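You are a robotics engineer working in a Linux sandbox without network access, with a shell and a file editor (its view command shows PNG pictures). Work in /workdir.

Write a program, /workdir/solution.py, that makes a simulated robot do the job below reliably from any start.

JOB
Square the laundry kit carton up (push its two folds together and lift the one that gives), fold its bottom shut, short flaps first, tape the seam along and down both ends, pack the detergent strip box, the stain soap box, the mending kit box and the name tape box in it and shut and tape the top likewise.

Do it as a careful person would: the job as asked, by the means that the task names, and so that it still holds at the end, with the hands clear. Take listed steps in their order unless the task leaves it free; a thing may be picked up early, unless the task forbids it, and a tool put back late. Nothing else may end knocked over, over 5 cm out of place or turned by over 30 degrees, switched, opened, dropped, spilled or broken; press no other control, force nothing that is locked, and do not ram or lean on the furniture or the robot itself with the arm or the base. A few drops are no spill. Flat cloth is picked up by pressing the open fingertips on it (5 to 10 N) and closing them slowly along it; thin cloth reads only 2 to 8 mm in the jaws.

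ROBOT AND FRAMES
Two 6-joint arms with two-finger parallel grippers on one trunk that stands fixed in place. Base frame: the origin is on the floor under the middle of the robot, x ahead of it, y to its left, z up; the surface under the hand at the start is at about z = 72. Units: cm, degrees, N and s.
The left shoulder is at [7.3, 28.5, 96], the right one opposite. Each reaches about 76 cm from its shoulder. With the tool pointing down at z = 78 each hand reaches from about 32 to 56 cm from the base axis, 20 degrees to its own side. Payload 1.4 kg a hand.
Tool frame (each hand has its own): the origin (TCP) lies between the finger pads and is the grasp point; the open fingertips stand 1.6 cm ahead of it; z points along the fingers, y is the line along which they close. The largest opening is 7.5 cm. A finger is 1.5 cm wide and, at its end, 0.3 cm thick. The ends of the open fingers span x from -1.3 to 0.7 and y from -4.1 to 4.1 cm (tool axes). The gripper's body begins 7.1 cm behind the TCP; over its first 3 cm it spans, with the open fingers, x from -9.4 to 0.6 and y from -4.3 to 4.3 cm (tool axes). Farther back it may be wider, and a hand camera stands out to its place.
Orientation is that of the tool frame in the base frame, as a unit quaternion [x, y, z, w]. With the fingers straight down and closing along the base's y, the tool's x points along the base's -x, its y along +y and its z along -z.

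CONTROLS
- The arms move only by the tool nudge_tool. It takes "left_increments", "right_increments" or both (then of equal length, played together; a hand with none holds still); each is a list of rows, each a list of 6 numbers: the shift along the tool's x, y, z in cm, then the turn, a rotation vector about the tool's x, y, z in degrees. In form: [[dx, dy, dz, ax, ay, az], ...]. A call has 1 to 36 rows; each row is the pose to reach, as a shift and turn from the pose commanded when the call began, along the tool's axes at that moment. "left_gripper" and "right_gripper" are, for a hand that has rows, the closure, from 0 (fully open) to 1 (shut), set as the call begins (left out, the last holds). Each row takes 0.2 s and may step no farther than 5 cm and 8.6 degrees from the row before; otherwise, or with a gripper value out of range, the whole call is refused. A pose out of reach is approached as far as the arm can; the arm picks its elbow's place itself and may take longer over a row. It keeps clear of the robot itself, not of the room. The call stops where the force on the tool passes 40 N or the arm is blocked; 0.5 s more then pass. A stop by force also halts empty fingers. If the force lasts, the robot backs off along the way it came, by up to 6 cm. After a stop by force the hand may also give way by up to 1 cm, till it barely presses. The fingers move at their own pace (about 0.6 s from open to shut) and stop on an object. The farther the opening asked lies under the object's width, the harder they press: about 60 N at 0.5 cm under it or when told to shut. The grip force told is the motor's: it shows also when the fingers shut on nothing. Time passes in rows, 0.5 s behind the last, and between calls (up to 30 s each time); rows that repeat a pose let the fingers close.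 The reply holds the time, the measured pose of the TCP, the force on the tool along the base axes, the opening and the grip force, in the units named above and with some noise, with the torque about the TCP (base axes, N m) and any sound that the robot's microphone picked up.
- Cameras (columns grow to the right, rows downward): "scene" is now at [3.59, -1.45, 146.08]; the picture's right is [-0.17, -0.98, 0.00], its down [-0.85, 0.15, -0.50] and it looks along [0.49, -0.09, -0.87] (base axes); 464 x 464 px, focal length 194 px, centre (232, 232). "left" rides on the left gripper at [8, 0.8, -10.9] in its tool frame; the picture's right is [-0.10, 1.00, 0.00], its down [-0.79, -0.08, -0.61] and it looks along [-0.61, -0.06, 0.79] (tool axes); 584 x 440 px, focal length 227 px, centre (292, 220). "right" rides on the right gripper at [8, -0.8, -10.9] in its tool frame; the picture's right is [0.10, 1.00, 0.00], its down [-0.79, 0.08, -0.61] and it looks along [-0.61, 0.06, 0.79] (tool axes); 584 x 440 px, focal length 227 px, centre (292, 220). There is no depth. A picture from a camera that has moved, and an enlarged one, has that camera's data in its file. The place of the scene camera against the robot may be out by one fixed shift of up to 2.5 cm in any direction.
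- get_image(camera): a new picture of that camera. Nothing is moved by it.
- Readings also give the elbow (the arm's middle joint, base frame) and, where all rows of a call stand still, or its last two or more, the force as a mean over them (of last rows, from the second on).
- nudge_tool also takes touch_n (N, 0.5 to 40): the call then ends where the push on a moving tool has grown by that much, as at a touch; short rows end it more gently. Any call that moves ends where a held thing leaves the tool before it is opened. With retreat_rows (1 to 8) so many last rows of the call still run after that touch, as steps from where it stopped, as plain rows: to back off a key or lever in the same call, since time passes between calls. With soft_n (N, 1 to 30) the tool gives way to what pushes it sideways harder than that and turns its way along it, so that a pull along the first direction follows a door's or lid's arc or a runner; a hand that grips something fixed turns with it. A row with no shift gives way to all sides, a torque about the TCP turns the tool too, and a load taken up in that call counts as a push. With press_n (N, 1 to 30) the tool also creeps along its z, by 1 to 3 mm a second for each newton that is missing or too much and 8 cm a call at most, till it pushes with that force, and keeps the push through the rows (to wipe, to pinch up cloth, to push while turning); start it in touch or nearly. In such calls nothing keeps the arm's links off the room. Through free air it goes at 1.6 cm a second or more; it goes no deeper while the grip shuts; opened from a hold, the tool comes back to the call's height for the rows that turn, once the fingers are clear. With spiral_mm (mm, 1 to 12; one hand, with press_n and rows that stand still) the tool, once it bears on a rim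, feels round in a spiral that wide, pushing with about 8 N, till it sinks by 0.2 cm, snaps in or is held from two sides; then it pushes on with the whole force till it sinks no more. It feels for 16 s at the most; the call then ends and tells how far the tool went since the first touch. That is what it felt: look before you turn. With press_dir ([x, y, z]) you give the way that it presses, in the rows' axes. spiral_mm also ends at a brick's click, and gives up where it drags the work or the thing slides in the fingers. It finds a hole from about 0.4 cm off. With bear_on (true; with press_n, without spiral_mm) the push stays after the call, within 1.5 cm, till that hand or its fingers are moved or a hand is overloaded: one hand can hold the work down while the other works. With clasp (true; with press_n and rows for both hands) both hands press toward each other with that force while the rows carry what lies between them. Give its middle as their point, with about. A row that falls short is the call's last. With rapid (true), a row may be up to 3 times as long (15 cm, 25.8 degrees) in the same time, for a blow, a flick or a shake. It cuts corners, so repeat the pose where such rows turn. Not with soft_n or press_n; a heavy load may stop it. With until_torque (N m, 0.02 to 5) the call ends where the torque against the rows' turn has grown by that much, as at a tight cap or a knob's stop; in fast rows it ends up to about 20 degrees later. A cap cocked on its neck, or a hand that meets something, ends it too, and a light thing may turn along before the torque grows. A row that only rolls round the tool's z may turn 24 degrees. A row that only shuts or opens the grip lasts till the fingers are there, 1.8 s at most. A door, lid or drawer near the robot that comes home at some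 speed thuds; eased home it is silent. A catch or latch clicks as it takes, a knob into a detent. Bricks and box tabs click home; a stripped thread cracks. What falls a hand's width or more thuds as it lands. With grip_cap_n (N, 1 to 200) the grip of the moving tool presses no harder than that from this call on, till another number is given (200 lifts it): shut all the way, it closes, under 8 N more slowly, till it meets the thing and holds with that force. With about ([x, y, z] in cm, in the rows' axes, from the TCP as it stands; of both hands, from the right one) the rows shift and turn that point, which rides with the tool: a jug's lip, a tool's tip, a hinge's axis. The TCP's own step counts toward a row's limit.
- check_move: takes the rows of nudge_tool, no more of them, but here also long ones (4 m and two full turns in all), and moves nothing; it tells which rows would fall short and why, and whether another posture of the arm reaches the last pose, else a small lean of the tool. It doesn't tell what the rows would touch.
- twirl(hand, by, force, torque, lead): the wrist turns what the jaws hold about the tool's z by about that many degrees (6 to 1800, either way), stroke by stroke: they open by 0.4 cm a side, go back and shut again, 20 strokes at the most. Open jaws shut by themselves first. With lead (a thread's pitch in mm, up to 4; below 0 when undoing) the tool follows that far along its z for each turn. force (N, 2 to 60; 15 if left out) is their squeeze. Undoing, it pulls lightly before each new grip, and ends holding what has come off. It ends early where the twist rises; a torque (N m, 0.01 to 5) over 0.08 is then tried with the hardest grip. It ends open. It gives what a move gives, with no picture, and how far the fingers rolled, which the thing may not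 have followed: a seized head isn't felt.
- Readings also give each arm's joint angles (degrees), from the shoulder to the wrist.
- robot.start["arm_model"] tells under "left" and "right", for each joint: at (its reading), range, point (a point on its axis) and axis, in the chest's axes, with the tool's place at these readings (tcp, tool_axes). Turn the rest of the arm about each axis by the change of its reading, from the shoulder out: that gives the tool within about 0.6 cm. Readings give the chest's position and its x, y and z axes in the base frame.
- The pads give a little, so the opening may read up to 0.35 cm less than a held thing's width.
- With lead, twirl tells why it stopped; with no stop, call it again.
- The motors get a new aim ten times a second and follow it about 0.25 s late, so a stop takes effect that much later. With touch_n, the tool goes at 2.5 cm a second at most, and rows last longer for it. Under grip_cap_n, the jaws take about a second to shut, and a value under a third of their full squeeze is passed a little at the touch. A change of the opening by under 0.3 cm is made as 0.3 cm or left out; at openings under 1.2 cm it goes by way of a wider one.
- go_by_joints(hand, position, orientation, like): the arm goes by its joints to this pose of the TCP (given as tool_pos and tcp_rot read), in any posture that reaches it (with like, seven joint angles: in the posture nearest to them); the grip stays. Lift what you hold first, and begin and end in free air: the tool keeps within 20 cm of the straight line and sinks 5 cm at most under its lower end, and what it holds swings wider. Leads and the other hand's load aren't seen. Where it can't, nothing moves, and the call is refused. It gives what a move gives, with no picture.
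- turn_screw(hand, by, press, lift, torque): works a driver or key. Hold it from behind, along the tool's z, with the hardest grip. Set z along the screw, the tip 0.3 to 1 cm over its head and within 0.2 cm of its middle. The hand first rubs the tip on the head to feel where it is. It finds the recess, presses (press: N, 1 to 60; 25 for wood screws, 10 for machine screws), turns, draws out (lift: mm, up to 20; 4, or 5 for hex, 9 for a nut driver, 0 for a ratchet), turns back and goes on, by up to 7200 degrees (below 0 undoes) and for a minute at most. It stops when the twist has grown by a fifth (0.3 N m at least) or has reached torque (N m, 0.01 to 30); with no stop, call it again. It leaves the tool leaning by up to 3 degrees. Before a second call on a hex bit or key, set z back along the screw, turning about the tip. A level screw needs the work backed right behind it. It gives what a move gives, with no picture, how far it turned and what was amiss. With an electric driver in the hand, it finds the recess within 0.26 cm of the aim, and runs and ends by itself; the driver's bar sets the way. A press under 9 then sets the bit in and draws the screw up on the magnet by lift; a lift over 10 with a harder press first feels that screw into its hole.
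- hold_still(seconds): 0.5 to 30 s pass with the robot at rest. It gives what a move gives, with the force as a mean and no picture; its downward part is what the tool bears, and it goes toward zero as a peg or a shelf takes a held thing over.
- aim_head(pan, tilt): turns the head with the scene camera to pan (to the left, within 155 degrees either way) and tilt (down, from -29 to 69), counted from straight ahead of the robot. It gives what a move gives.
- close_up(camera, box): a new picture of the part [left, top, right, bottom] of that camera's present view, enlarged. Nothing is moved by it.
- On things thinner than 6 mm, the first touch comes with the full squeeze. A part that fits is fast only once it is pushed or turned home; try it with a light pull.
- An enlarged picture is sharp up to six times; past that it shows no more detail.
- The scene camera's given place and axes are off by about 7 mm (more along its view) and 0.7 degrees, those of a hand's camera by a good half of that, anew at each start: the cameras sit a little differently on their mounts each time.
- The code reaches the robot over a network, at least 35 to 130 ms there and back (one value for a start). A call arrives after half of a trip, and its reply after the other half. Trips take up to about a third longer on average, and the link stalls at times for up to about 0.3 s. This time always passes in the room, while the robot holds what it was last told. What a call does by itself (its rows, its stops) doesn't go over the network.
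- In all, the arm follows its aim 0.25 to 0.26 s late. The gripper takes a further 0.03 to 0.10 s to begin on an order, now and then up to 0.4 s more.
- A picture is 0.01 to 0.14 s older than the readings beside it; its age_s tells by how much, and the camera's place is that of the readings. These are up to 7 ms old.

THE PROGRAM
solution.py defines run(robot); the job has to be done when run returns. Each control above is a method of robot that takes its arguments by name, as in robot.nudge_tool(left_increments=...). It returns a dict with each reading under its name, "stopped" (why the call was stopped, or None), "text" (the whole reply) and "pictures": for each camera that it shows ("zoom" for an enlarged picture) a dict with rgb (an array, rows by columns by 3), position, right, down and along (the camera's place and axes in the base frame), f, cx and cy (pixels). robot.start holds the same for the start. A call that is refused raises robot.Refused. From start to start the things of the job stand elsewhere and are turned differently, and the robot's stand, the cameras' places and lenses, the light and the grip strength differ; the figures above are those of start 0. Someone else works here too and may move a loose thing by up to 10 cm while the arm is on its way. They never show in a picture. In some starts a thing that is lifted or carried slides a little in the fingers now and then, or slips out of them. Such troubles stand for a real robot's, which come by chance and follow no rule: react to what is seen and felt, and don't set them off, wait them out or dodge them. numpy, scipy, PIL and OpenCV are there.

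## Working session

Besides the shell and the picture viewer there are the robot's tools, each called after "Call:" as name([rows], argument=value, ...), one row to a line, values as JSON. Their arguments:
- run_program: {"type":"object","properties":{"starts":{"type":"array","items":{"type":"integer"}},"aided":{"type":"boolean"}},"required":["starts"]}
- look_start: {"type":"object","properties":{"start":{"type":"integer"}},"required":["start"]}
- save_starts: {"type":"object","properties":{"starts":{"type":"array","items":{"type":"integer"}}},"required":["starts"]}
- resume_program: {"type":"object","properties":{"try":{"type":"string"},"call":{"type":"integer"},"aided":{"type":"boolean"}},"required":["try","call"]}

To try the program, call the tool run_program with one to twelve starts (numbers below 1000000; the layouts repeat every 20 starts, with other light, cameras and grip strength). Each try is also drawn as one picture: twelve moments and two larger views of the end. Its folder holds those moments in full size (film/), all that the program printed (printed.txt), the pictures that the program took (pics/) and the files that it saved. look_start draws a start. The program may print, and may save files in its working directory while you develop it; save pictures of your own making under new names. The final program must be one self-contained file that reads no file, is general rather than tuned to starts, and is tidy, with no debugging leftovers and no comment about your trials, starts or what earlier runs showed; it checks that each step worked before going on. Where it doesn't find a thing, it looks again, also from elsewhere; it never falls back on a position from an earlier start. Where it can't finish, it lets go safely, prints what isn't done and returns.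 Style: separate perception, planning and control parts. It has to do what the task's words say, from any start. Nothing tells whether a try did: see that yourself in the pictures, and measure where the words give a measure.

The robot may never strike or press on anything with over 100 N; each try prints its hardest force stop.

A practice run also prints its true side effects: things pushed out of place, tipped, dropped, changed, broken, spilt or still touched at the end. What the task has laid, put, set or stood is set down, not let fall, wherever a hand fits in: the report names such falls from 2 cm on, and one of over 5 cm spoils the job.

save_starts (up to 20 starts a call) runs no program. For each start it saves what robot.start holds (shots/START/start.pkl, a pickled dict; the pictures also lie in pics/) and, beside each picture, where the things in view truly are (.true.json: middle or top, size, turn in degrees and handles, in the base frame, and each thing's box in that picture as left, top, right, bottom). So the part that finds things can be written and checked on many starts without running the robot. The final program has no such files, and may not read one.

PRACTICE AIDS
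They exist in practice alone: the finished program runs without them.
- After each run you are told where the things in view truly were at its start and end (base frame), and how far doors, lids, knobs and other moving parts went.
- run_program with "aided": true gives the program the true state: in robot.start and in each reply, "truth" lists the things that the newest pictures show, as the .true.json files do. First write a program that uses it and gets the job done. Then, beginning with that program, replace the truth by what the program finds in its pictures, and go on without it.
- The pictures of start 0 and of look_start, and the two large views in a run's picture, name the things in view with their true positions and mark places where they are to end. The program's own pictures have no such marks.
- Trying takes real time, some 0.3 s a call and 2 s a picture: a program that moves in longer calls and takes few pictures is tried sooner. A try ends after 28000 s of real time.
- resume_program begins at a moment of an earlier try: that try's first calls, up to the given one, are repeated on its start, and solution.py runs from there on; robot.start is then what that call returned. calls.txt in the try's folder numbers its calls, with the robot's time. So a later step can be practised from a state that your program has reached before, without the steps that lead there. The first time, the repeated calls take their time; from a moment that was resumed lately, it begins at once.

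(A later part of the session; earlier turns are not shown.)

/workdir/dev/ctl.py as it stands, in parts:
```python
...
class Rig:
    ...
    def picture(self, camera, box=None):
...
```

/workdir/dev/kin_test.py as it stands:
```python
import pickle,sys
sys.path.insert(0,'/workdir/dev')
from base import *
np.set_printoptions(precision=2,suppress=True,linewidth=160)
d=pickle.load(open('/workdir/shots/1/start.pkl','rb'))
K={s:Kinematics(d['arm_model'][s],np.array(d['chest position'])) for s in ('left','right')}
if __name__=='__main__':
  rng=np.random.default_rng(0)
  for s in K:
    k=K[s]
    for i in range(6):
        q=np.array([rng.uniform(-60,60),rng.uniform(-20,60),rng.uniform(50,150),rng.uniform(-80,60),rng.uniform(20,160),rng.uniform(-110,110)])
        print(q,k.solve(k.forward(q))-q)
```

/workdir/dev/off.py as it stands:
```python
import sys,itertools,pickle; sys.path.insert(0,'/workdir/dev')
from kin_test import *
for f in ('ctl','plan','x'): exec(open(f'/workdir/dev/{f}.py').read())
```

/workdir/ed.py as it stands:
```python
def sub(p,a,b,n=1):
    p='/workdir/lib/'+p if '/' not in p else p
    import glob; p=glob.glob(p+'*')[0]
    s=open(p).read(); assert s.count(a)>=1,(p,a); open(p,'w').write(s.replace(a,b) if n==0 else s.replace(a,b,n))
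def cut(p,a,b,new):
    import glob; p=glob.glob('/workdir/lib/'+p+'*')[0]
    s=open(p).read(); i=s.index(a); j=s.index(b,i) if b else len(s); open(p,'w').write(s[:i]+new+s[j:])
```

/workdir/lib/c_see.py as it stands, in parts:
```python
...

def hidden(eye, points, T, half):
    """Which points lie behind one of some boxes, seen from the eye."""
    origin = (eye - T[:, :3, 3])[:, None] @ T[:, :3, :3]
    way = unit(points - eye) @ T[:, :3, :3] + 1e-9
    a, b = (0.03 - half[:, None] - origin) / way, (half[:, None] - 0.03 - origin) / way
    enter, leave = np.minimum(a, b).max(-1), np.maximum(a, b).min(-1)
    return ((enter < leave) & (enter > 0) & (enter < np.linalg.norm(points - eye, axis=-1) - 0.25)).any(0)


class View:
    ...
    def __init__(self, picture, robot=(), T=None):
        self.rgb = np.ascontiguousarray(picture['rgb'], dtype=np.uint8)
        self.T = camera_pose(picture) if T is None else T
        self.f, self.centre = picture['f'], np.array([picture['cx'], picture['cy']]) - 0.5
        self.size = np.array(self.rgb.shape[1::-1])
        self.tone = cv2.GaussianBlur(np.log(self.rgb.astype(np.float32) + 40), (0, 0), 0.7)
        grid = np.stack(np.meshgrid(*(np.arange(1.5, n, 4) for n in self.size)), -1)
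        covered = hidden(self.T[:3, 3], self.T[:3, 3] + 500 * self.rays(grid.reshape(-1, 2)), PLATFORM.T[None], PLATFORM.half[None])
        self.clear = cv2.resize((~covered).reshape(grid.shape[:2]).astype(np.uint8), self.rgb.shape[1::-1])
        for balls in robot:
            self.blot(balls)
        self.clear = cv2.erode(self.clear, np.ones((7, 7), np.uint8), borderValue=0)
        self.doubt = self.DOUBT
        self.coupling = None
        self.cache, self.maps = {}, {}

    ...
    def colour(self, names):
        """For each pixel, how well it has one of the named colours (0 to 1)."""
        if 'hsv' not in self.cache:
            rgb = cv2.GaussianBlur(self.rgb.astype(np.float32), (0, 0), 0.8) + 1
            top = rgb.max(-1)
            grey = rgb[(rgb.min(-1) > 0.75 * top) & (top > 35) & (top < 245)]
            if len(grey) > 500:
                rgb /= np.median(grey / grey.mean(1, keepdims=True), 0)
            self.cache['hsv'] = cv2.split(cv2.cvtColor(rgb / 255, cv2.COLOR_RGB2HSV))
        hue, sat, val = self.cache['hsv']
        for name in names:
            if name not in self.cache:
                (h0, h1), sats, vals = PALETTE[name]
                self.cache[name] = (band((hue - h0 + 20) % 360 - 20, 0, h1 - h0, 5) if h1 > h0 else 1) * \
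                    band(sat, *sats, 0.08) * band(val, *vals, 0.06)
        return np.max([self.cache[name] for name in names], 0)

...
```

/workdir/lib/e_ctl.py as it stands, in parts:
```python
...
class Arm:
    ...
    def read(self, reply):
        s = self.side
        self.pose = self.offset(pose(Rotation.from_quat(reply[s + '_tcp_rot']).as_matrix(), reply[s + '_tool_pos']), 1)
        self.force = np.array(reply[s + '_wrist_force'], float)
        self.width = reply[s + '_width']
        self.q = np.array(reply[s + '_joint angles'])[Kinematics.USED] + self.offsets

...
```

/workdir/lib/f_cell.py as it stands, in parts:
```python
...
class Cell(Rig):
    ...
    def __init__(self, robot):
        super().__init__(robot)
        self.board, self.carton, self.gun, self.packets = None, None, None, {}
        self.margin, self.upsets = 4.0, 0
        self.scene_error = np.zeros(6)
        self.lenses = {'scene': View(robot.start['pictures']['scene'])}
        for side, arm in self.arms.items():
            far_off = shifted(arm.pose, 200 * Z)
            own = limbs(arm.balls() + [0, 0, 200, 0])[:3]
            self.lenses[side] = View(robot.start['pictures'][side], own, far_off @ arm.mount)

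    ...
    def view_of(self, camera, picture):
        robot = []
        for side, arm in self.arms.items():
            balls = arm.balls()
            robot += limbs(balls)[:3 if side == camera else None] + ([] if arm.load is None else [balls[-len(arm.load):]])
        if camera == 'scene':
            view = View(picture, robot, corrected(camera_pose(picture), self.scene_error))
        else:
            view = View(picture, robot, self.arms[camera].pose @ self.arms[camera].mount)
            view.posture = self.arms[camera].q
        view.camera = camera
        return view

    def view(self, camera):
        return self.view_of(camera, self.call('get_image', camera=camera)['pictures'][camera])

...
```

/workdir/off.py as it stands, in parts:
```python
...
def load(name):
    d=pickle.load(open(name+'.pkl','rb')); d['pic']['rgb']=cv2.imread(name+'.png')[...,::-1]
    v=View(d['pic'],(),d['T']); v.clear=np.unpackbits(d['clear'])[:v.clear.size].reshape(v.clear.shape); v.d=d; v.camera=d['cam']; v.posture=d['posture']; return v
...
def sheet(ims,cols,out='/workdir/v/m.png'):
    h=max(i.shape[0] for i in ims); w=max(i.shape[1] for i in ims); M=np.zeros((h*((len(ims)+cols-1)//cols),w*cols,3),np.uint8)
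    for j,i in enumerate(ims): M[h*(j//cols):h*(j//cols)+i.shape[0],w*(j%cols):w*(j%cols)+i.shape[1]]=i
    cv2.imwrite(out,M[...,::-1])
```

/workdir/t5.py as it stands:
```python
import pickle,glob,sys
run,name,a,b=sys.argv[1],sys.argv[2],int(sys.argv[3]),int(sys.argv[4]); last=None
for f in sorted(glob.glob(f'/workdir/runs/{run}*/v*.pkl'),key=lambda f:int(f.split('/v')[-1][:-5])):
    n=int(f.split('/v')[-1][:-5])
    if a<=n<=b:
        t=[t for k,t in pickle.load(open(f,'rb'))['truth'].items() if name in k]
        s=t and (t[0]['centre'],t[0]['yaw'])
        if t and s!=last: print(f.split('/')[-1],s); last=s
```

```bash
cd /workdir && grep -n "shove\|STOP\|^  gun\|topple" runs/139_start29/log.txt | cut -c1-128 | sed -n '1,32p'; python3 t5.py 139_start29 "red tape gun" 270 700 | head -12; echo; grep -A5 "shove stain" runs/139_start30/log.txt | grep -v "^--\|^  confirm\|^  fit" | cut -c1-110; python3 t5.py 139_start30 "stain soap box" 1000 1990 | head
```

```text
3:  shove carto right 2.0 [-18.6  -8.9   0. ] 4.5 [ 49.  10. 180.] 13.4 7.4
7:  shove carto right 3.1 [-18.6  -7.1   0. ] 6.5 [-80.  10.  10.] 8.8 3.6
9:#50 R p=25.8,-46.4,72.6 c=25.8,-46.4,72.6 F=-0,-1,4  STOP in row 2 (right hand): the force on the tool passed its limit 
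12:  shove carto right 3.1 [-18.6  -7.1   0. ] 6.5 [-80.  10.  10.] 8.8 3.7
14:#64 R p=25.4,-47.1,72.5 c=25.4,-47.1,72.5 F=1,-2,13 Lw=2  STOP in row 16 (right hand): the force on the tool passed its limit
17:  shove carto right 3.1 [-18.6  -7.1   0. ] 6.5 [-80.  10.  10.] 8.7 3.7
19:#78 R p=25.0,-46.9,72.5 c=25.0,-46.9,72.5 F=-2,-2,12 Lw=2  STOP in row 16 (right hand): the force on the tool passed its limi
22:  shove carto right 3.1 [-18.6  -7.1   0. ] 6.5 [-80.  10.  10.] 8.7 3.7
24:#92 R p=25.2,-47.0,72.6 c=25.2,-47.0,72.6 F=1,-2,11 Lw=2  STOP in row 17 (right hand): the force on the tool passed its limit
27:  shove carto right 3.1 [-18.6  -7.1   0. ] 6.5 [-80.  10.  10.] 8.8 3.7
29:#106 R p=24.9,-46.8,72.6 c=24.9,-46.8,72.6 F=-2,-2,4 Lw=2  STOP in row 17 (right hand): the force on the tool passed its limi
32:  shove carto right 3.1 [-18.6  -7.1   0. ] 6.5 [-80.  10.  10.] 8.8 3.7
34:#120 R p=25.4,-46.8,72.5 c=25.4,-46.8,72.5 F=0,-0,14 Lw=2  STOP in row 16 (right hand): the force on the tool passed its limi
37:  shove carto right 3.1 [-18.6  -7.1   0. ] 6.5 [-80.  10.  10.] 8.8 3.7
39:#135 R p=25.7,-46.1,72.6 c=25.7,-46.1,72.6 F=-0,-1,2 Lw=2  STOP in row 3 (right hand): the force on the tool passed its limit
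42:  shove carto right 3.1 [-18.6  -7.1   0. ] 6.5 [-80.  10.  10.] 8.7 3.7
44:#149 R p=25.1,-46.9,72.6 c=25.1,-46.9,72.6 F=-1,-1,4 Lw=2  STOP in row 18 (right hand): the force on the tool passed its limi
47:  shove carto right 3.1 [-18.6  -7.1   0. ] 6.5 [-80.  10.  10.] 8.7 3.7
49:#163 R p=25.1,-46.8,72.6 c=25.1,-46.8,72.6 F=-1,-1,8 Lw=2  STOP in row 17 (right hand): the force on the tool passed its limi
55:  shove carto right 3.1 [-18.6  -7.1   0. ] 6.5 [-80.  10.  10.] 8.7 3.7
57:#193 R p=25.5,-47.0,72.5 c=25.5,-47.0,72.5 F=-0,-1,10 Lw=2  STOP in row 17 (right hand): the force on the tool passed its lim
60:  shove carto right 3.1 [-18.6  -7.1   0. ] 6.5 [-80.  10.  10.] 8.7 3.7
62:#207 R p=25.1,-47.0,72.6 c=25.1,-47.0,72.6 F=-2,-1,6 Lw=2  STOP in row 18 (right hand): the force on the tool passed its limi
65:  shove carto right 3.1 [-18.6  -7.1   0. ] 6.5 [-80.  10.  10.] 8.7 3.7
67:#221 R p=25.1,-46.9,72.6 c=25.1,-46.9,72.6 F=-1,-1,7 Lw=2  STOP in row 17 (right hand): the force on the tool passed its limi
70:  shove carto right 3.1 [-18.6  -7.1   0. ] 6.5 [-80.  10.  10.] 8.7 3.8
72:#235 R p=25.2,-46.9,72.6 c=25.2,-46.9,72.6 F=-1,-2,11 Lw=2  STOP in row 17 (right hand): the force on the tool passed its lim
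75:  shove carto right 3.1 [-18.6  -7.1   0. ] 6.5 [-80.  10.  10.] 8.7 3.7
77:#249 R p=24.9,-46.9,72.6 c=24.9,-46.9,72.6 F=-1,-3,11 Lw=2  STOP in row 17 (right hand): the force on the tool passed its lim
80:  shove carto right 3.1 [-18.6  -7.1   0. ] 6.5 [-80.  10.  10.] 8.7 3.7
82:#263 R p=25.3,-47.1,72.6 c=25.3,-47.1,72.6 F=-0,-1,7 Lw=2  STOP in row 16 (right hand): the force on the tool passed its limi
85:  shove carto right 3.1 [-18.6  -7.1   0. ] 6.5 [-80.  10.  10.] 8.8 3.8
v270r.pkl ([7.5, -51.7, 75.8], -45.0)
v533r.pkl ([24.5, -47.7, 75.8], 44.0)
v637r.pkl ([23.7, -48.3, 75.8], 43.0)

  shove stain left 2.1 [-3.6  2.6  0. ] 6 [-74.  55. -29.] 28.2 24.6
  stroke [ 0.1 -0.2  0. ] [-1.  1.  2.]
[ 0. -0. -0.] [-2.  1.  2.]
  shove stain right 2.4 [-3.6  2.6  0. ] 6 [68. 55. 23.] 27.6 23.9
  stroke [-0.6 -0.3 -0.1] [ 1.  0. -0.]
[-0.   0.   0.2] [-0.  1. -0.]
  pack stain -99.0 (180, 0, 12, 0)
  shove stain right 2.2 [-3.6  2.6  0. ] 6 [68. 55. 23.] 28.5 24.9
  stroke [-0.6 -0.2 -0.2] [0. 1. 0.]
[0.1 0.1 0.1] [-1. -0. -0.]
  pack stain -99.0 (180, 0, 12, 0)
  shove stain left 2.5 [-3.   2.6  0. ] 6 [ 60.  55. -30.] 28.8 25.5
  stroke [-0.2  0.2 -0.2] [ 2. -1. -1.]
[-0.1  0.  -0.1] [ 0.  1. -1.]
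#1081 L p=63.6,-9.0,76.4 c=63.6,-9.0,76.4 F=2,-2,-0 Bb=90 Bt=-8 Fb=90 Ft=-9 Lb=99  STOP ow 4: the arm would me
  pack stain -99.0 (180, 0, 12, 0)
  relay stain right 2.9 (0, 0, 42, 8) [ 53. -13. -30.]
v1000r.pkl ([67.7, -7.4, 74.4], 148.0)
v1022r.pkl ([67.8, -7.5, 74.4], 148.0)
v1056r.pkl ([67.9, -7.5, 74.4], 148.0)
v1069r.pkl ([68.0, -7.4, 74.4], 148.0)
v1083r.pkl ([67.4, -8.9, 74.4], 163.0)
v1100r.pkl ([52.6, -13.0, 74.4], 151.0)
v1110s.pkl ([31.6, -28.0, 94.6], 157.0)
v1118r.pkl ([30.5, -31.2, 75.0], 155.0)
v1131s.pkl ([30.6, -31.2, 75.0], 155.0)
v1160r.pkl ([30.5, -31.2, 75.0], 155.0)
```

```bash
cd /workdir && cat > e1.py <<'EOF'
from ed import *
sub('c_','''def hidden(eye,''','''def colour_cast(picture):
    """A camera's gains in red, green and blue: the tint that most of its picture has, since walls, board and robot are grey."""
    rgb = cv2.GaussianBlur(np.asarray(picture['rgb'], np.float32), (0, 0), 1.5).reshape(-1, 3)
    rgb = rgb[(rgb.max(1) > 35) & (rgb.max(1) < 250)] + 1
    tints = np.arange(-0.6, 0.61, 0.02)
    counts = np.histogram2d(*np.log(rgb[:, ::2] / rgb[:, 1:2]).T, [np.append(tints, 0.62) - 0.01] * 2)[0]
    counts = cv2.GaussianBlur(counts, (0, 0), 2) * np.exp(-(tints[:, None] ** 2 + tints ** 2) / 0.3)
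    red, blue = np.unravel_index(np.argmax(counts), counts.shape)
    gains = np.exp([tints[red], 0, tints[blue]])
    return np.float32(gains / gains.mean())


def hidden(eye,''')
sub('c_',"""        self.coupling = None
        self.cache""","""        self.coupling, self.cast = None, 1.0
        self.cache""")
sub('c_',"rgb = cv2.GaussianBlur(self.rgb.astype(np.float32), (0, 0), 0.8) + 1","rgb = cv2.GaussianBlur(self.rgb.astype(np.float32), (0, 0), 0.8) / self.cast + 1")
sub('f_',"""        self.scene_error = np.zeros(6)
""","""        self.scene_error = np.zeros(6)
        self.casts = {camera: colour_cast(picture) for camera, picture in robot.start['pictures'].items()}
""")
sub('f_',"        view.camera = camera\n","        view.camera, view.cast = camera, self.casts[camera]\n")
EOF
python3 e1.py && cat > t4.py <<'EOF'
exec(open('/workdir/off.py').read())
P=[]
for s in list(range(40))+list(range(100,140)):
    d=pickle.load(open(f'shots/{s}/start.pkl','rb'))['pictures']
    P+=[(s,c,np.array(d[c]['rgb'])) for c in d]
P+=[(42,'left',cv2.imread('runs/139_start42/v000l.png')[...,::-1])]
bad=0; rng=np.random.default_rng(0); odd=[]; B=[];S=[]
for s,c,rgb in P:
    g=colour_cast({'rgb':rgb}); br=np.median(rgb.mean(-1)); gray=rgb.mean(-1).astype(np.float32)
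    noise=np.median(np.abs(gray-cv2.medianBlur(gray,3))); sharp=np.percentile(np.abs(cv2.Laplacian(cv2.GaussianBlur(gray,(0,0),.7),cv2.CV_32F)),99.5)/np.percentile(gray,90)
    B.append((np.percentile(gray,90),br,noise,sharp,(rgb.max(-1)>252).mean()))
    if np.abs(g-1).max()>0.08: print(s,c,g); odd.append(rgb)
    for k in ([1.3,1,.82],[.78,1,1.25],[1,1.2,1],[1.15,.9,1.15],[1.1,1.05,.7]):
        k=np.array(k)/np.mean(k); h=colour_cast({'rgb':np.clip(rgb*k,0,255)})/g/k; h/=h.mean()
        if np.abs(h-1).max()>0.07: bad+=1; bad<8 and print('  miss',s,c,k,h)
print(bad,len(P)*5); B=np.array(B); print(np.percentile(B,[0,2,10,50,90,98,100],0))
for col in (0,3): odd+=[P[i][2] for i in np.argsort(B[:,col])[:2]]; print([P[i][:2] for i in np.argsort(B[:,col])[:2]])
odd+=[P[i][2] for i in np.argsort(-B[:,4])[:2]]+[P[i][2] for i in np.argsort(-B[:,2])[:2]]
sheet([cv2.resize(o,(350,264)) for o in odd[-12:]],4)
EOF
python3 t4.py
```

```text
  miss 2 right [0.77 0.99 1.24] [1.25 1.03 0.72]
  miss 6 right [0.77 0.99 1.24] [1.26 1.02 0.71]
  miss 8 scene [0.77 0.99 1.24] [1.22 1.03 0.76]
  miss 8 left [0.77 0.99 1.24] [1.18 1.04 0.78]
11 left [1.08 1.   0.92]
  miss 18 left [0.77 0.99 1.24] [1.23 1.04 0.74]
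  miss 22 left [0.77 0.99 1.24] [1.21 1.04 0.75]
  miss 24 left [0.77 0.99 1.24] [1.17 1.05 0.78]
26 left [1.09 0.99 0.91]
117 scene [0.91 0.98 1.11]
121 scene [1.09 0.98 0.93]
124 scene [1.09 0.99 0.91]
124 right [1.08 1.   0.92]
127 right [0.91 0.99 1.09]
42 left [1.2  0.96 0.84]
19 1205
[[153.    74.67   0.     0.13   0.  ]
 [164.33  82.6    0.33   0.16   0.  ]
 [175.33  98.33   0.33   0.19   0.  ]
 [199.33 127.     0.67   0.32   0.  ]
 [224.67 153.     1.     0.45   0.05]
 [237.67 167.13   1.33   0.53   0.09]
 [248.33 185.33   1.33   0.63   0.15]]
[(26, 'right'), (19, 'right')]
[(134, 'left'), (24, 'left')]
```

View /workdir/v/m.png

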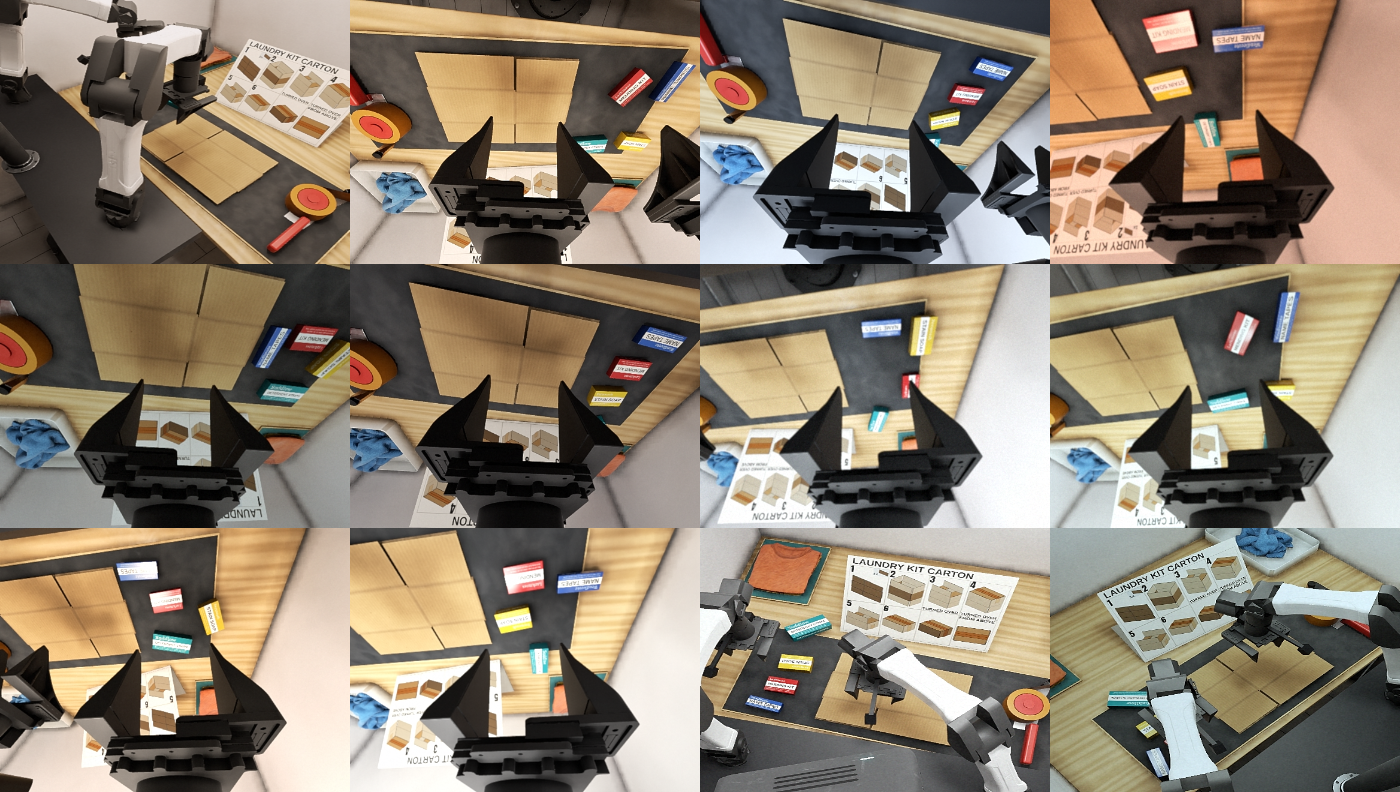

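```bash
cd /workdir; ls; wc -l lib/*.py; cat mkj
```

```text
cam.pkl
dev
dry.py
e1.py
ed.py
hits.pkl
lib
lib_bak10
lib_bak11
lib_bak12
lib_bak13
lib_bak14
lib_bak15
lib_bak16
lib_bak17
lib_bak18
lib_bak19
lib_bak20
lib_bak21
mk
mk.sh
mkj
mont.py
off.py
pics
runs
sh.py
shots
solution.py
start0
t.py
t1.py
t2.py
t3.py
t4.py
t5.py
t6.py
t7.py
t8.py
t_az.py
t_cam.py
t_cam2.py
t_cam3.py
t_first.py
t_fl.py
t_flat.py
t_gun.py
t_place.py
t_route.py
t_sh.py
t_spot.py
t_su.py
t_things.py
t_yaw.py
top.py
tr.py
v
why.py
   248 lib/a_geo.py
   176 lib/b_shapes.py
   356 lib/c_see.py
   158 lib/d_room.py
   157 lib/dbg.py
   214 lib/e_ctl.py
   327 lib/f_cell.py
   267 lib/g_square.py
   247 lib/h_turn.py
   204 lib/i_flaps.py
   336 lib/j_tape.py
   246 lib/k_pack.py
   111 lib/m_job.py
    31 lib/x1.py
     9 lib/x2.py
    27 lib/x3.py
     2 lib/x4.py
  3116 total
#!/bin/bash
cd /workdir; ./mk a_ b_ c_ d_ e_ f_ g_ h_ i_ j_ k_ m_ dbg ${1:-x4}
```

```bash
cd /workdir; cat lib/g_square.py
```

```text
# ======================================================================================
# Skills
# ======================================================================================

LYING_X = 40.0
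WORK_PLACE = np.array([36.5, -9.0])


class Folds:
    """The fingertips' poses at the two folds of a lying tube; B is a frame under its floor wall, with y to the left.

    A pose begins with the hand's turn and lean; `angle` is that of the walls, and `force` the push toward the other fold."""
    GIVE = 19.5  # the degrees by which a wrist joint yields under the most that it can bear

    def __init__(self, B, left, right):
        self.B, self.kins, self.floors = B, (left.kin, right.kin), [0.0, 0.0]

    def left(self, turn, lean, tilt, angle=0.0, out=0.0, up=0.0, force=0.0, down=0.0):
        R = rot(X, -np.interp(angle, (35, 85), (tilt, 33))) @ tool_down(turn, lean)
        return self.kins[0].straining(self.B @ tip_at(R, [0, 11.3 + out, self.floors[0] + up]), -force * self.B[:3, 1] - down * Z)

    def right(self, turn, lean, angle, depth, out=0.0, up=0.0, force=0.0):
        R = rot(X, np.interp(depth, (0.5, 1.3), (0.08 * angle - 2, 13 - 0.05 * angle))) @ tool_down(turn, lean + 0.1 * angle)
        fold = np.array([0, -11, 2 * PLY]) + rot(X, -angle) @ [0, -15.1, -2 * PLY]
        T = self.B @ tip_at(R, fold - Y * (bulge(R, Y, depth) + out) + Z * (self.floors[1] + up - depth))
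        return self.kins[1].straining(T, force * self.B[:3, 1])

    def overload(self, *choice):
        """The cost of pushing hard with the left hand held like this."""
        kin = self.kins[0]
        free, strained = kin.solve(np.array([self.left(*choice), self.left(*choice, 0, 0, 0, 31, 4)]))
        return 0.5 * max(0.0, np.nan_to_num(np.abs(strained - free).max(), nan=40) - self.GIVE + 1) + 0.3 * np.clip(6 - kin.margin(strained), 0, 15)


class Squaring(Cell):
    """Opening the flat carton into a square tube."""
    FACE = np.array([-0.3, 0.95, -0.6])  # where the finger's side bears on a wall
    ARC = (20, 17), (29, 13), (41, 10), (55, 7), (70, 5), (85, 3)  # the walls' angle and the push that it takes

    def square_up(self):
        for attempt, push in enumerate(((27, 7), (29, 10), (25, 5), (30, 7), (23, 8), (28, 4), (30, 11))):
            if self.carton['spread'] < 10:
                self.bring_out()
            if self.carton['spread'] < 60 and not self.raise_fold(*push):
                self.find_tube(self.carton, 10, 15)
                continue
            self.overfold(min(10 + 7 * attempt, 30))
            if self.carton['spread'] > 86 - attempt:
                return
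        raise Failed('the carton is not squared up')

    def floor_wall(self, carton=None):
        """A frame under the wall that the tube lies on, x along the tube and y to the left."""
        carton = carton or self.carton
        return carton.foot @ pose(rot(Z, -90), [7.5 * cos(carton['spread']), 0, 0])

    def farthest(self, thing):
        """How far a thing reaches beyond the board's middle line."""
        return apply(inv(self.board.foot), thing.corners())[:, 0].max()

    @staticmethod
    def crowding(thing, others):
        """By how much a flat thing is too near to some obstacles."""
        T, half = thing.bounds()
        outline = apply(T, list(itertools.product(*np.linspace(-half[:2], half[:2], 9).T, (0.5 - half[2],))))
        return max(0.0, *(1 - other.distance(np.column_stack([outline, np.zeros(len(outline))])) for other in others))

    def slide_out(self, carton):
        """How far the flat carton is slid away from the robot before it is opened."""
        B = self.floor_wall(carton)
        return np.clip((LYING_X - B[0, 3]) / B[0, 0], 0, max(0.0, 19.8 - self.farthest(carton)))

    def shove(self, thing, cost, lengths):
        """Push a flat thing by an edge with a fingertip, in the way that lowers its `cost` most; returns it as it should then lie."""
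        gyration, edges = thing.edges()
        body = Cluster(thing.balls() - [0, 0, 0, 0.8]) if isinstance(thing, Gun) else Block(*thing.bounds())

        def moved(point, normal, _, length):
            lever = np.cross(point, normal)[2]
            advance = length / (1 + lever ** 2 / gyration)
            turn = math.degrees(advance * lever / gyration)
            x, y, _ = apply(thing.foot, rot(Z, turn / 2) @ normal * advance)
            return thing.changed(x=x, y=y, yaw=thing['yaw'] + turn)

        def way(push, yaw, lean, toward):
            (point, normal, top, length), R = push, leant(yaw, lean, toward)
            depth = min(0.75 * top, 1.6)
            behind = bulge(R, thing.foot[:3, :3] @ normal, depth)
            steps = (0, -1.3, top), (0, behind + 1.6, top + 1.2), (0, behind + 1.6, top - depth), *((s, behind, top - depth) for s in (0, 0.5, 1))
            return [tip_at(R, apply(moved(*push[:3], s * length).foot, point - normal * out + up * Z)) for s, out, up in steps]

        pushes, plans = sorted(((*edge, length) for edge in edges for length in lengths), key=lambda push: cost(moved(*push))), []
        for push in (push for push in pushes if cost(moved(*push)) < cost(thing) - 0.3):
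            for side, arm in self.arms.items():
                azimuth = heading(apply(thing.foot, push[0])[:2] - arm.kin.base)
                options = variants([push], azimuth + np.array([0, 45, -45, 90, -90]), (10, 22, 34, 45, 55), (azimuth, azimuth - 45 * arm.way, 180))
                merit, left, choice, _ = self.ranked(side, options, way, but=[thing], touch=[body])[0]
                plans.append((min(left, 2.0) + 0.1 * merit, left, choice, side))
            if max(plan[1] for plan in plans) > 2.0:
                break
        _, left, choice, side = max(plans, key=lambda plan: plan[0], default=(0, -99, None, None))
        if left < -0.5:
            raise Stuck(f'the {thing.name} cannot be pushed within reach')
        push = choice[0]
        print('  shove', thing.name[:5], side, round(left, 1), push[0].round(1), push[3], np.round(choice[1:]), round(cost(thing), 1), round(cost(moved(*push)), 1))
        self.stroke(side, thing, way(*choice))
        return moved(*push)

    def stroke(self, side, thing, way):
        """Feel for a flat thing's top, go down beside it and push it along."""
        arm = self.arms[side]
        self.make_way(self.other(side).side, arm.kin.balls(arm.kin.solve(np.array(way))))
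        self.go(side, shifted(way[0], 4 * Z), 0.0)
        self.confirm(thing)
        self.servo(**{side: shifted(way[0], 1.8 * Z)}, tries=2, speed=6)
        self.move(**{side: shifted(arm.aim, -3.2 * Z)}, speed=2, touch_n=5)
        lag = arm.aim[:3, 3] - arm.pose[:3, 3] + np.clip(arm.tip[2] - apply(way[0], TIP)[2], -0.8, 0.8) * Z
        print('  stroke', lag.round(1), arm.force.round(), end=' ')
        self.move(**{side: [shifted(way[0], lag + 1.2 * Z), shifted(way[1], lag)]}, speed=5)
        if not self.move(**{side: [shifted(T, lag) for T in way[2:]]}, speed=3.5, hold=2):
            self.servo(**{side: way[-1]}, tries=2, within=0.6, limit=12, sideways=True, speed=3.5)
        print((arm.tip - apply(way[-1], TIP)).round(1), arm.force.round())
        self.move(**{side: [between(arm.aim, shifted(way[-2], lag), 0.2), shifted(arm.aim, 7 * Z)]}, speed=8)

    def plan_folds(self, carton):
        """The room that the hands have at the folds of a lying tube, and how each is best held there."""
        folds = Folds(self.floor_wall(carton), self.left, self.right)
        standing = Block(*self.tube_on(folds.B[:3, 3], carton['yaw'], 90).bounds())
        options = [(cost + folds.overload(*choice), choice) for cost, choice in variants((0, 12), (10, 0, 20, 30), (13, 22, 30))]
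        _, left, l, _ = self.ranked('left', options, lambda *c: [folds.left(*c, 85), folds.left(*c, 85, 1, 5)], but=self.loose(), touch=[standing])[0]
        _, right, r, _ = self.ranked('right', variants((0, -12, 12, -25, 25), (15, 8, 0, -7)),
                                     lambda *c: [folds.right(*c, *step) for step in ((2, 0.5, 1.3), (2, 0.5, 0, 0, 30), (12, 0.5, 0, 0, 30), (90, 2))],
                                     but=[self.carton])[0]
        rising = apply(folds.B, [[self.slide_out(carton) - WALL - FLAP, y - 15.2 * cos(angle), 15.2 * sin(angle) + 2 * PLY]
                                 for y in (-11.3, 11.3) for angle in range(24, 60, 5)])
        return min(left - folds.overload(*l), right, 0.5 + PLATFORM.distance(np.column_stack([rising, np.zeros(len(rising))]))), l, r

    def bring_out(self):
        """Push the flat carton to where the hands get at both its folds; True if it had to be moved."""
        if self.plan_folds(self.carton)[0] > 1.2:
            return False
        goals = [self.carton.changed(x=x, y=y, yaw=self.board['yaw'] + 90 + turn) for turn in range(-36, 37, 6) for x, y, _ in
                 apply(self.board.foot, [[x, y, 0] for x in (-1, 1, 3, 5) for y in (-2, 1, 4, 7, 9)])]
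        goal = max((goal for goal in goals if self.farthest(goal) < 22), key=lambda goal: min(self.plan_folds(goal)[0], 2.8)
                   - np.dot(gap(goal.foot, self.carton.foot), (0.05, 0.005)))

        def cost(carton):
            return (np.linalg.norm(apply(carton.foot - goal.foot, np.outer((18, -18), X))) + max(0.0, self.farthest(carton) - 22.5)
                    + self.crowding(carton, [Cluster(self.gun.balls())]))

        for pushes in range(10):
            try:
                self.find_tube(self.shove(self.carton, cost, (2.5, 4.5, 6.5)), 8, 25)
            except Stuck:
                break
            print('  bring', apply(inv(self.board.foot), self.carton.foot[:3, 3]).round(1), round(self.carton['yaw'] - self.board['yaw'] - 90), self.plan_folds(self.carton))
            if self.plan_folds(self.carton)[0] > 2.0 - 0.15 * pushes or cost(self.carton) < 2.0:
                break
        return True

    def find_tube(self, expected, span, turn):
        self.carton = expected
        floor = self.floor_wall()[:3, 3]
        views = self.watch(expected)
        tubes = [self.tube_on(floor, expected['yaw'], spread) for spread in (2, 20, 40, 60, 76, 90, 104)]
        tubes = [search(tube, views, (span, 4), turn, 1.6)[0] for tube in tubes]
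        best = max(tubes, key=lambda tube: quality(tube, views, 0.8))
        best = scan(fitted(best, views, 2, 4)[0], 'spread', best['spread'] + np.arange(-8, 9, 2), views)
        self.carton, rating = fitted(best.changed(spread=max(best['spread'], 2)), views, 1, 2, spread=4)
        if rating < 0.5:
            self.find_carton(best, spread=10)

    @staticmethod
    def tube_on(floor, yaw, spread):
        x, y, _ = floor - rot(Z, yaw) @ X * 7.5 * cos(spread)
        return Carton(x, y, yaw, 'lying', spread=spread)

    def raise_fold(self, push, press):
        """Push the folds together and lift the right one till the walls stand; False if it did not give.

        The left fingertip is kept on the board with the force `press`, since it would hold the walls shut if it bore on the upper one.
        A fingertip on the board has only just hold of the flat fold, so it lifts that once, then again with a deeper hold."""
        B, yaw, spread = self.floor_wall(), self.carton['yaw'], self.carton['spread']
        inward, flat = B[:3, 1], spread < 10
        outward = self.slide_out(self.carton)
        drift = np.clip(WORK_PLACE[1] + 2 - B[1, 3], min(apply(inv(B), self.board.foot[:3, 3])[1] + 1.5, 0.0), 0.0)
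        first, folds = (2.0, 0.5) if flat else (spread, 2.2), Folds(B, self.left, self.right)
        left, right, floors, (free, l, r) = folds.left, folds.right, folds.floors, self.plan_folds(self.carton)
        print('  folds', round(free, 1), l, r)
        if free < -2.5:
            raise Failed('the hands have no room at the folds')

        def swing(*steps, **options):
            """Both hands through steps (angle, depth, force) of the fold's arc; True if they were stopped."""
            return self.move([left(*l, angle, 0, 0.003 * angle, max(force, 2), 2) for angle, _, force in steps],
                             [right(*r, angle, depth, 0, 0, force) for angle, depth, force in steps], **options)

        def give_up():
            self.move(*([shifted(arm.pose, up * Z + 1.5 * arm.way * inward) for up in (0.5, 7)] for arm in self.arms.values()), speed=8)
            return False

        finger = np.vstack([placed(left(*l, angle, 1.7), hand_balls(0)) for angle in (0, 85)])
        if any(Block(*packet.bounds()).distance(finger) < 0.3 for packet in self.packets.values()):
            self.go('left', left(*l, 0, -0.5, 7), 0.0)
            self.move(left=[left(*l, 0, out, up) for out, up in ((-0.5, 1.7), (1.7, 1.4), (4.7, 1.2), (1, 3))], speed=5)
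        self.go_both(left(*l, first[0], 1, 5), right(*r, *first, 1.3, 5), 0.0)
        self.confirm(self.carton)
        self.servo(left(*l, first[0], 1, 2), right(*r, *first, 1.3, 2 * flat), tries=2, speed=8)
        for i, arm in enumerate((self.left, self.right)[:1 + flat]):
            self.move(**{arm.side: shifted(arm.aim, -4 * Z)}, speed=2, touch_n=8)
            floors[i] = max(arm.tip[2] - BOARD_Z, -0.8)
        if max(floors) > 1.0:
            return give_up()
        self.move(left(*l, first[0], 1, 0, 0, 2), right(*r, *first, 1.1), speed=3, hold=1)
        swing((*first, 3), speed=3, hold=1)
        if flat:
            for angle, force, down, slide in ((3, 10, 2, 0), (3, 10, 2, outward), (2, 2, press, 0), (3, push, press, 0), (12, push, press, 0)):
                B = folds.B = B @ pose(p=slide * X)
                self.carton = self.tube_on(B[:3, 3], yaw, 2)
                stopped = self.move(left(*l, 0, 0, 0, force, down), right(*r, angle, 0.5, 0, 0, force), speed=4 if angle < 5 else 2, hold=1)
                print('  push', force, round(self.left.tip[2] - BOARD_Z - floors[0], 2), self.left.force.round(), self.right.force.round())
                if stopped or (force > 5 and min(self.left.force @ inward, -self.right.force @ inward) < 0.5 * force):
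                    return give_up()
            apart_flat = np.linalg.norm(self.left.tip - self.right.tip)
            if swing(*[(angle, 0.4, force) for angle, force in self.ARC[:3]], speed=5, hold=1):
                return give_up()
            if np.linalg.norm(self.left.tip - self.right.tip) > apart_flat:
                swing((20, 0.4, 14), (3, 0.4, 8), (2, 0.4, 0), speed=5)
                return give_up()
            if swing(*[(angle, 0.4, force) for angle, force in self.ARC[3:]], speed=5, hold=10):
                return give_up()
            self.move(left(*l, 85, 0, 0, 2, 2), [right(*r, *step) for step in ((60, 0.4, 1), (40, 0.4, 1.5), (22, 0.4, 2), (14, 2.0, 1.5))], speed=8, hold=6)
            swing((14, 2.0, 3), (14, 2.0, 16), speed=4, hold=1)
        if swing(*[(angle, 1.3, force) for angle, force in self.ARC if angle > first[0]], speed=5) or np.linalg.norm(self.right.force) > 16:
            return give_up()
        self.move([left(*l, 85, out, 0.7, 3) for out in (0, drift)], [shifted(self.right.aim, out * inward) for out in (0, drift)], speed=4)
        self.carton = self.tube_on(apply(B, [0, drift, 0]), yaw, 85)
        self.left.busy = True
        return True

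    def overfold(self, seconds, angle=146):
        """Lean the walls past the square, so that they spring back to it."""
        B = self.floor_wall()

        def right(yaw, lean, tilt, a, radius=14.3):
            R = rot(X, -tilt) @ tool_down(yaw, lean)
            return B @ tip_at(R, [0, -10.8 - radius * cos(a), radius * sin(a)], self.FACE)

        r = self.plan('right', variants((0, 15, -15), (28, 20, 36, 12), (25, 18, 10)),
                      lambda *c: [right(*c, a) for a in (70, 102, angle)], but=self.loose(), least=-1.5)
        if self.left.busy:
            self.left.busy = False
            self.move(right=right(*r, 102, 14.6), speed=4, spin=20)
            self.move(left=[shifted(self.left.aim, apply(B, v) - B[:3, 3]) for v in ([0, 3, 3], [0, 18, 13])], speed=10)
        else:
            self.go('right', right(*r, 62, 19), 0.0)
            self.confirm(self.carton)
            self.move(right=[right(*r, 72, 14.8), right(*r, 102, 14.6)], speed=6)
        self.make_way('left', self.right.kin.balls(self.right.kin.solve(np.array([right(*r, a) for a in (110, angle)]))), 4)
        self.move(right=[right(*r, a) for a in (112, 125)], speed=5)
        self.move(right=[right(*r, a) for a in (138, angle + 8)], speed=2.5, touch_n=10)
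        self.wait(seconds)
        self.move(right=[right(*r, a, 14.5) for a in (125, 110, 95, 85)] + [right(*r[:2], 10, 70, 17)], speed=6)
        self.move(right=shifted(self.right.aim, 5 * Z - 4 * B[:3, 1]))
        self.find_tube(self.tube_on(B[:3, 3], self.carton['yaw'], 90), 8, 10)
```

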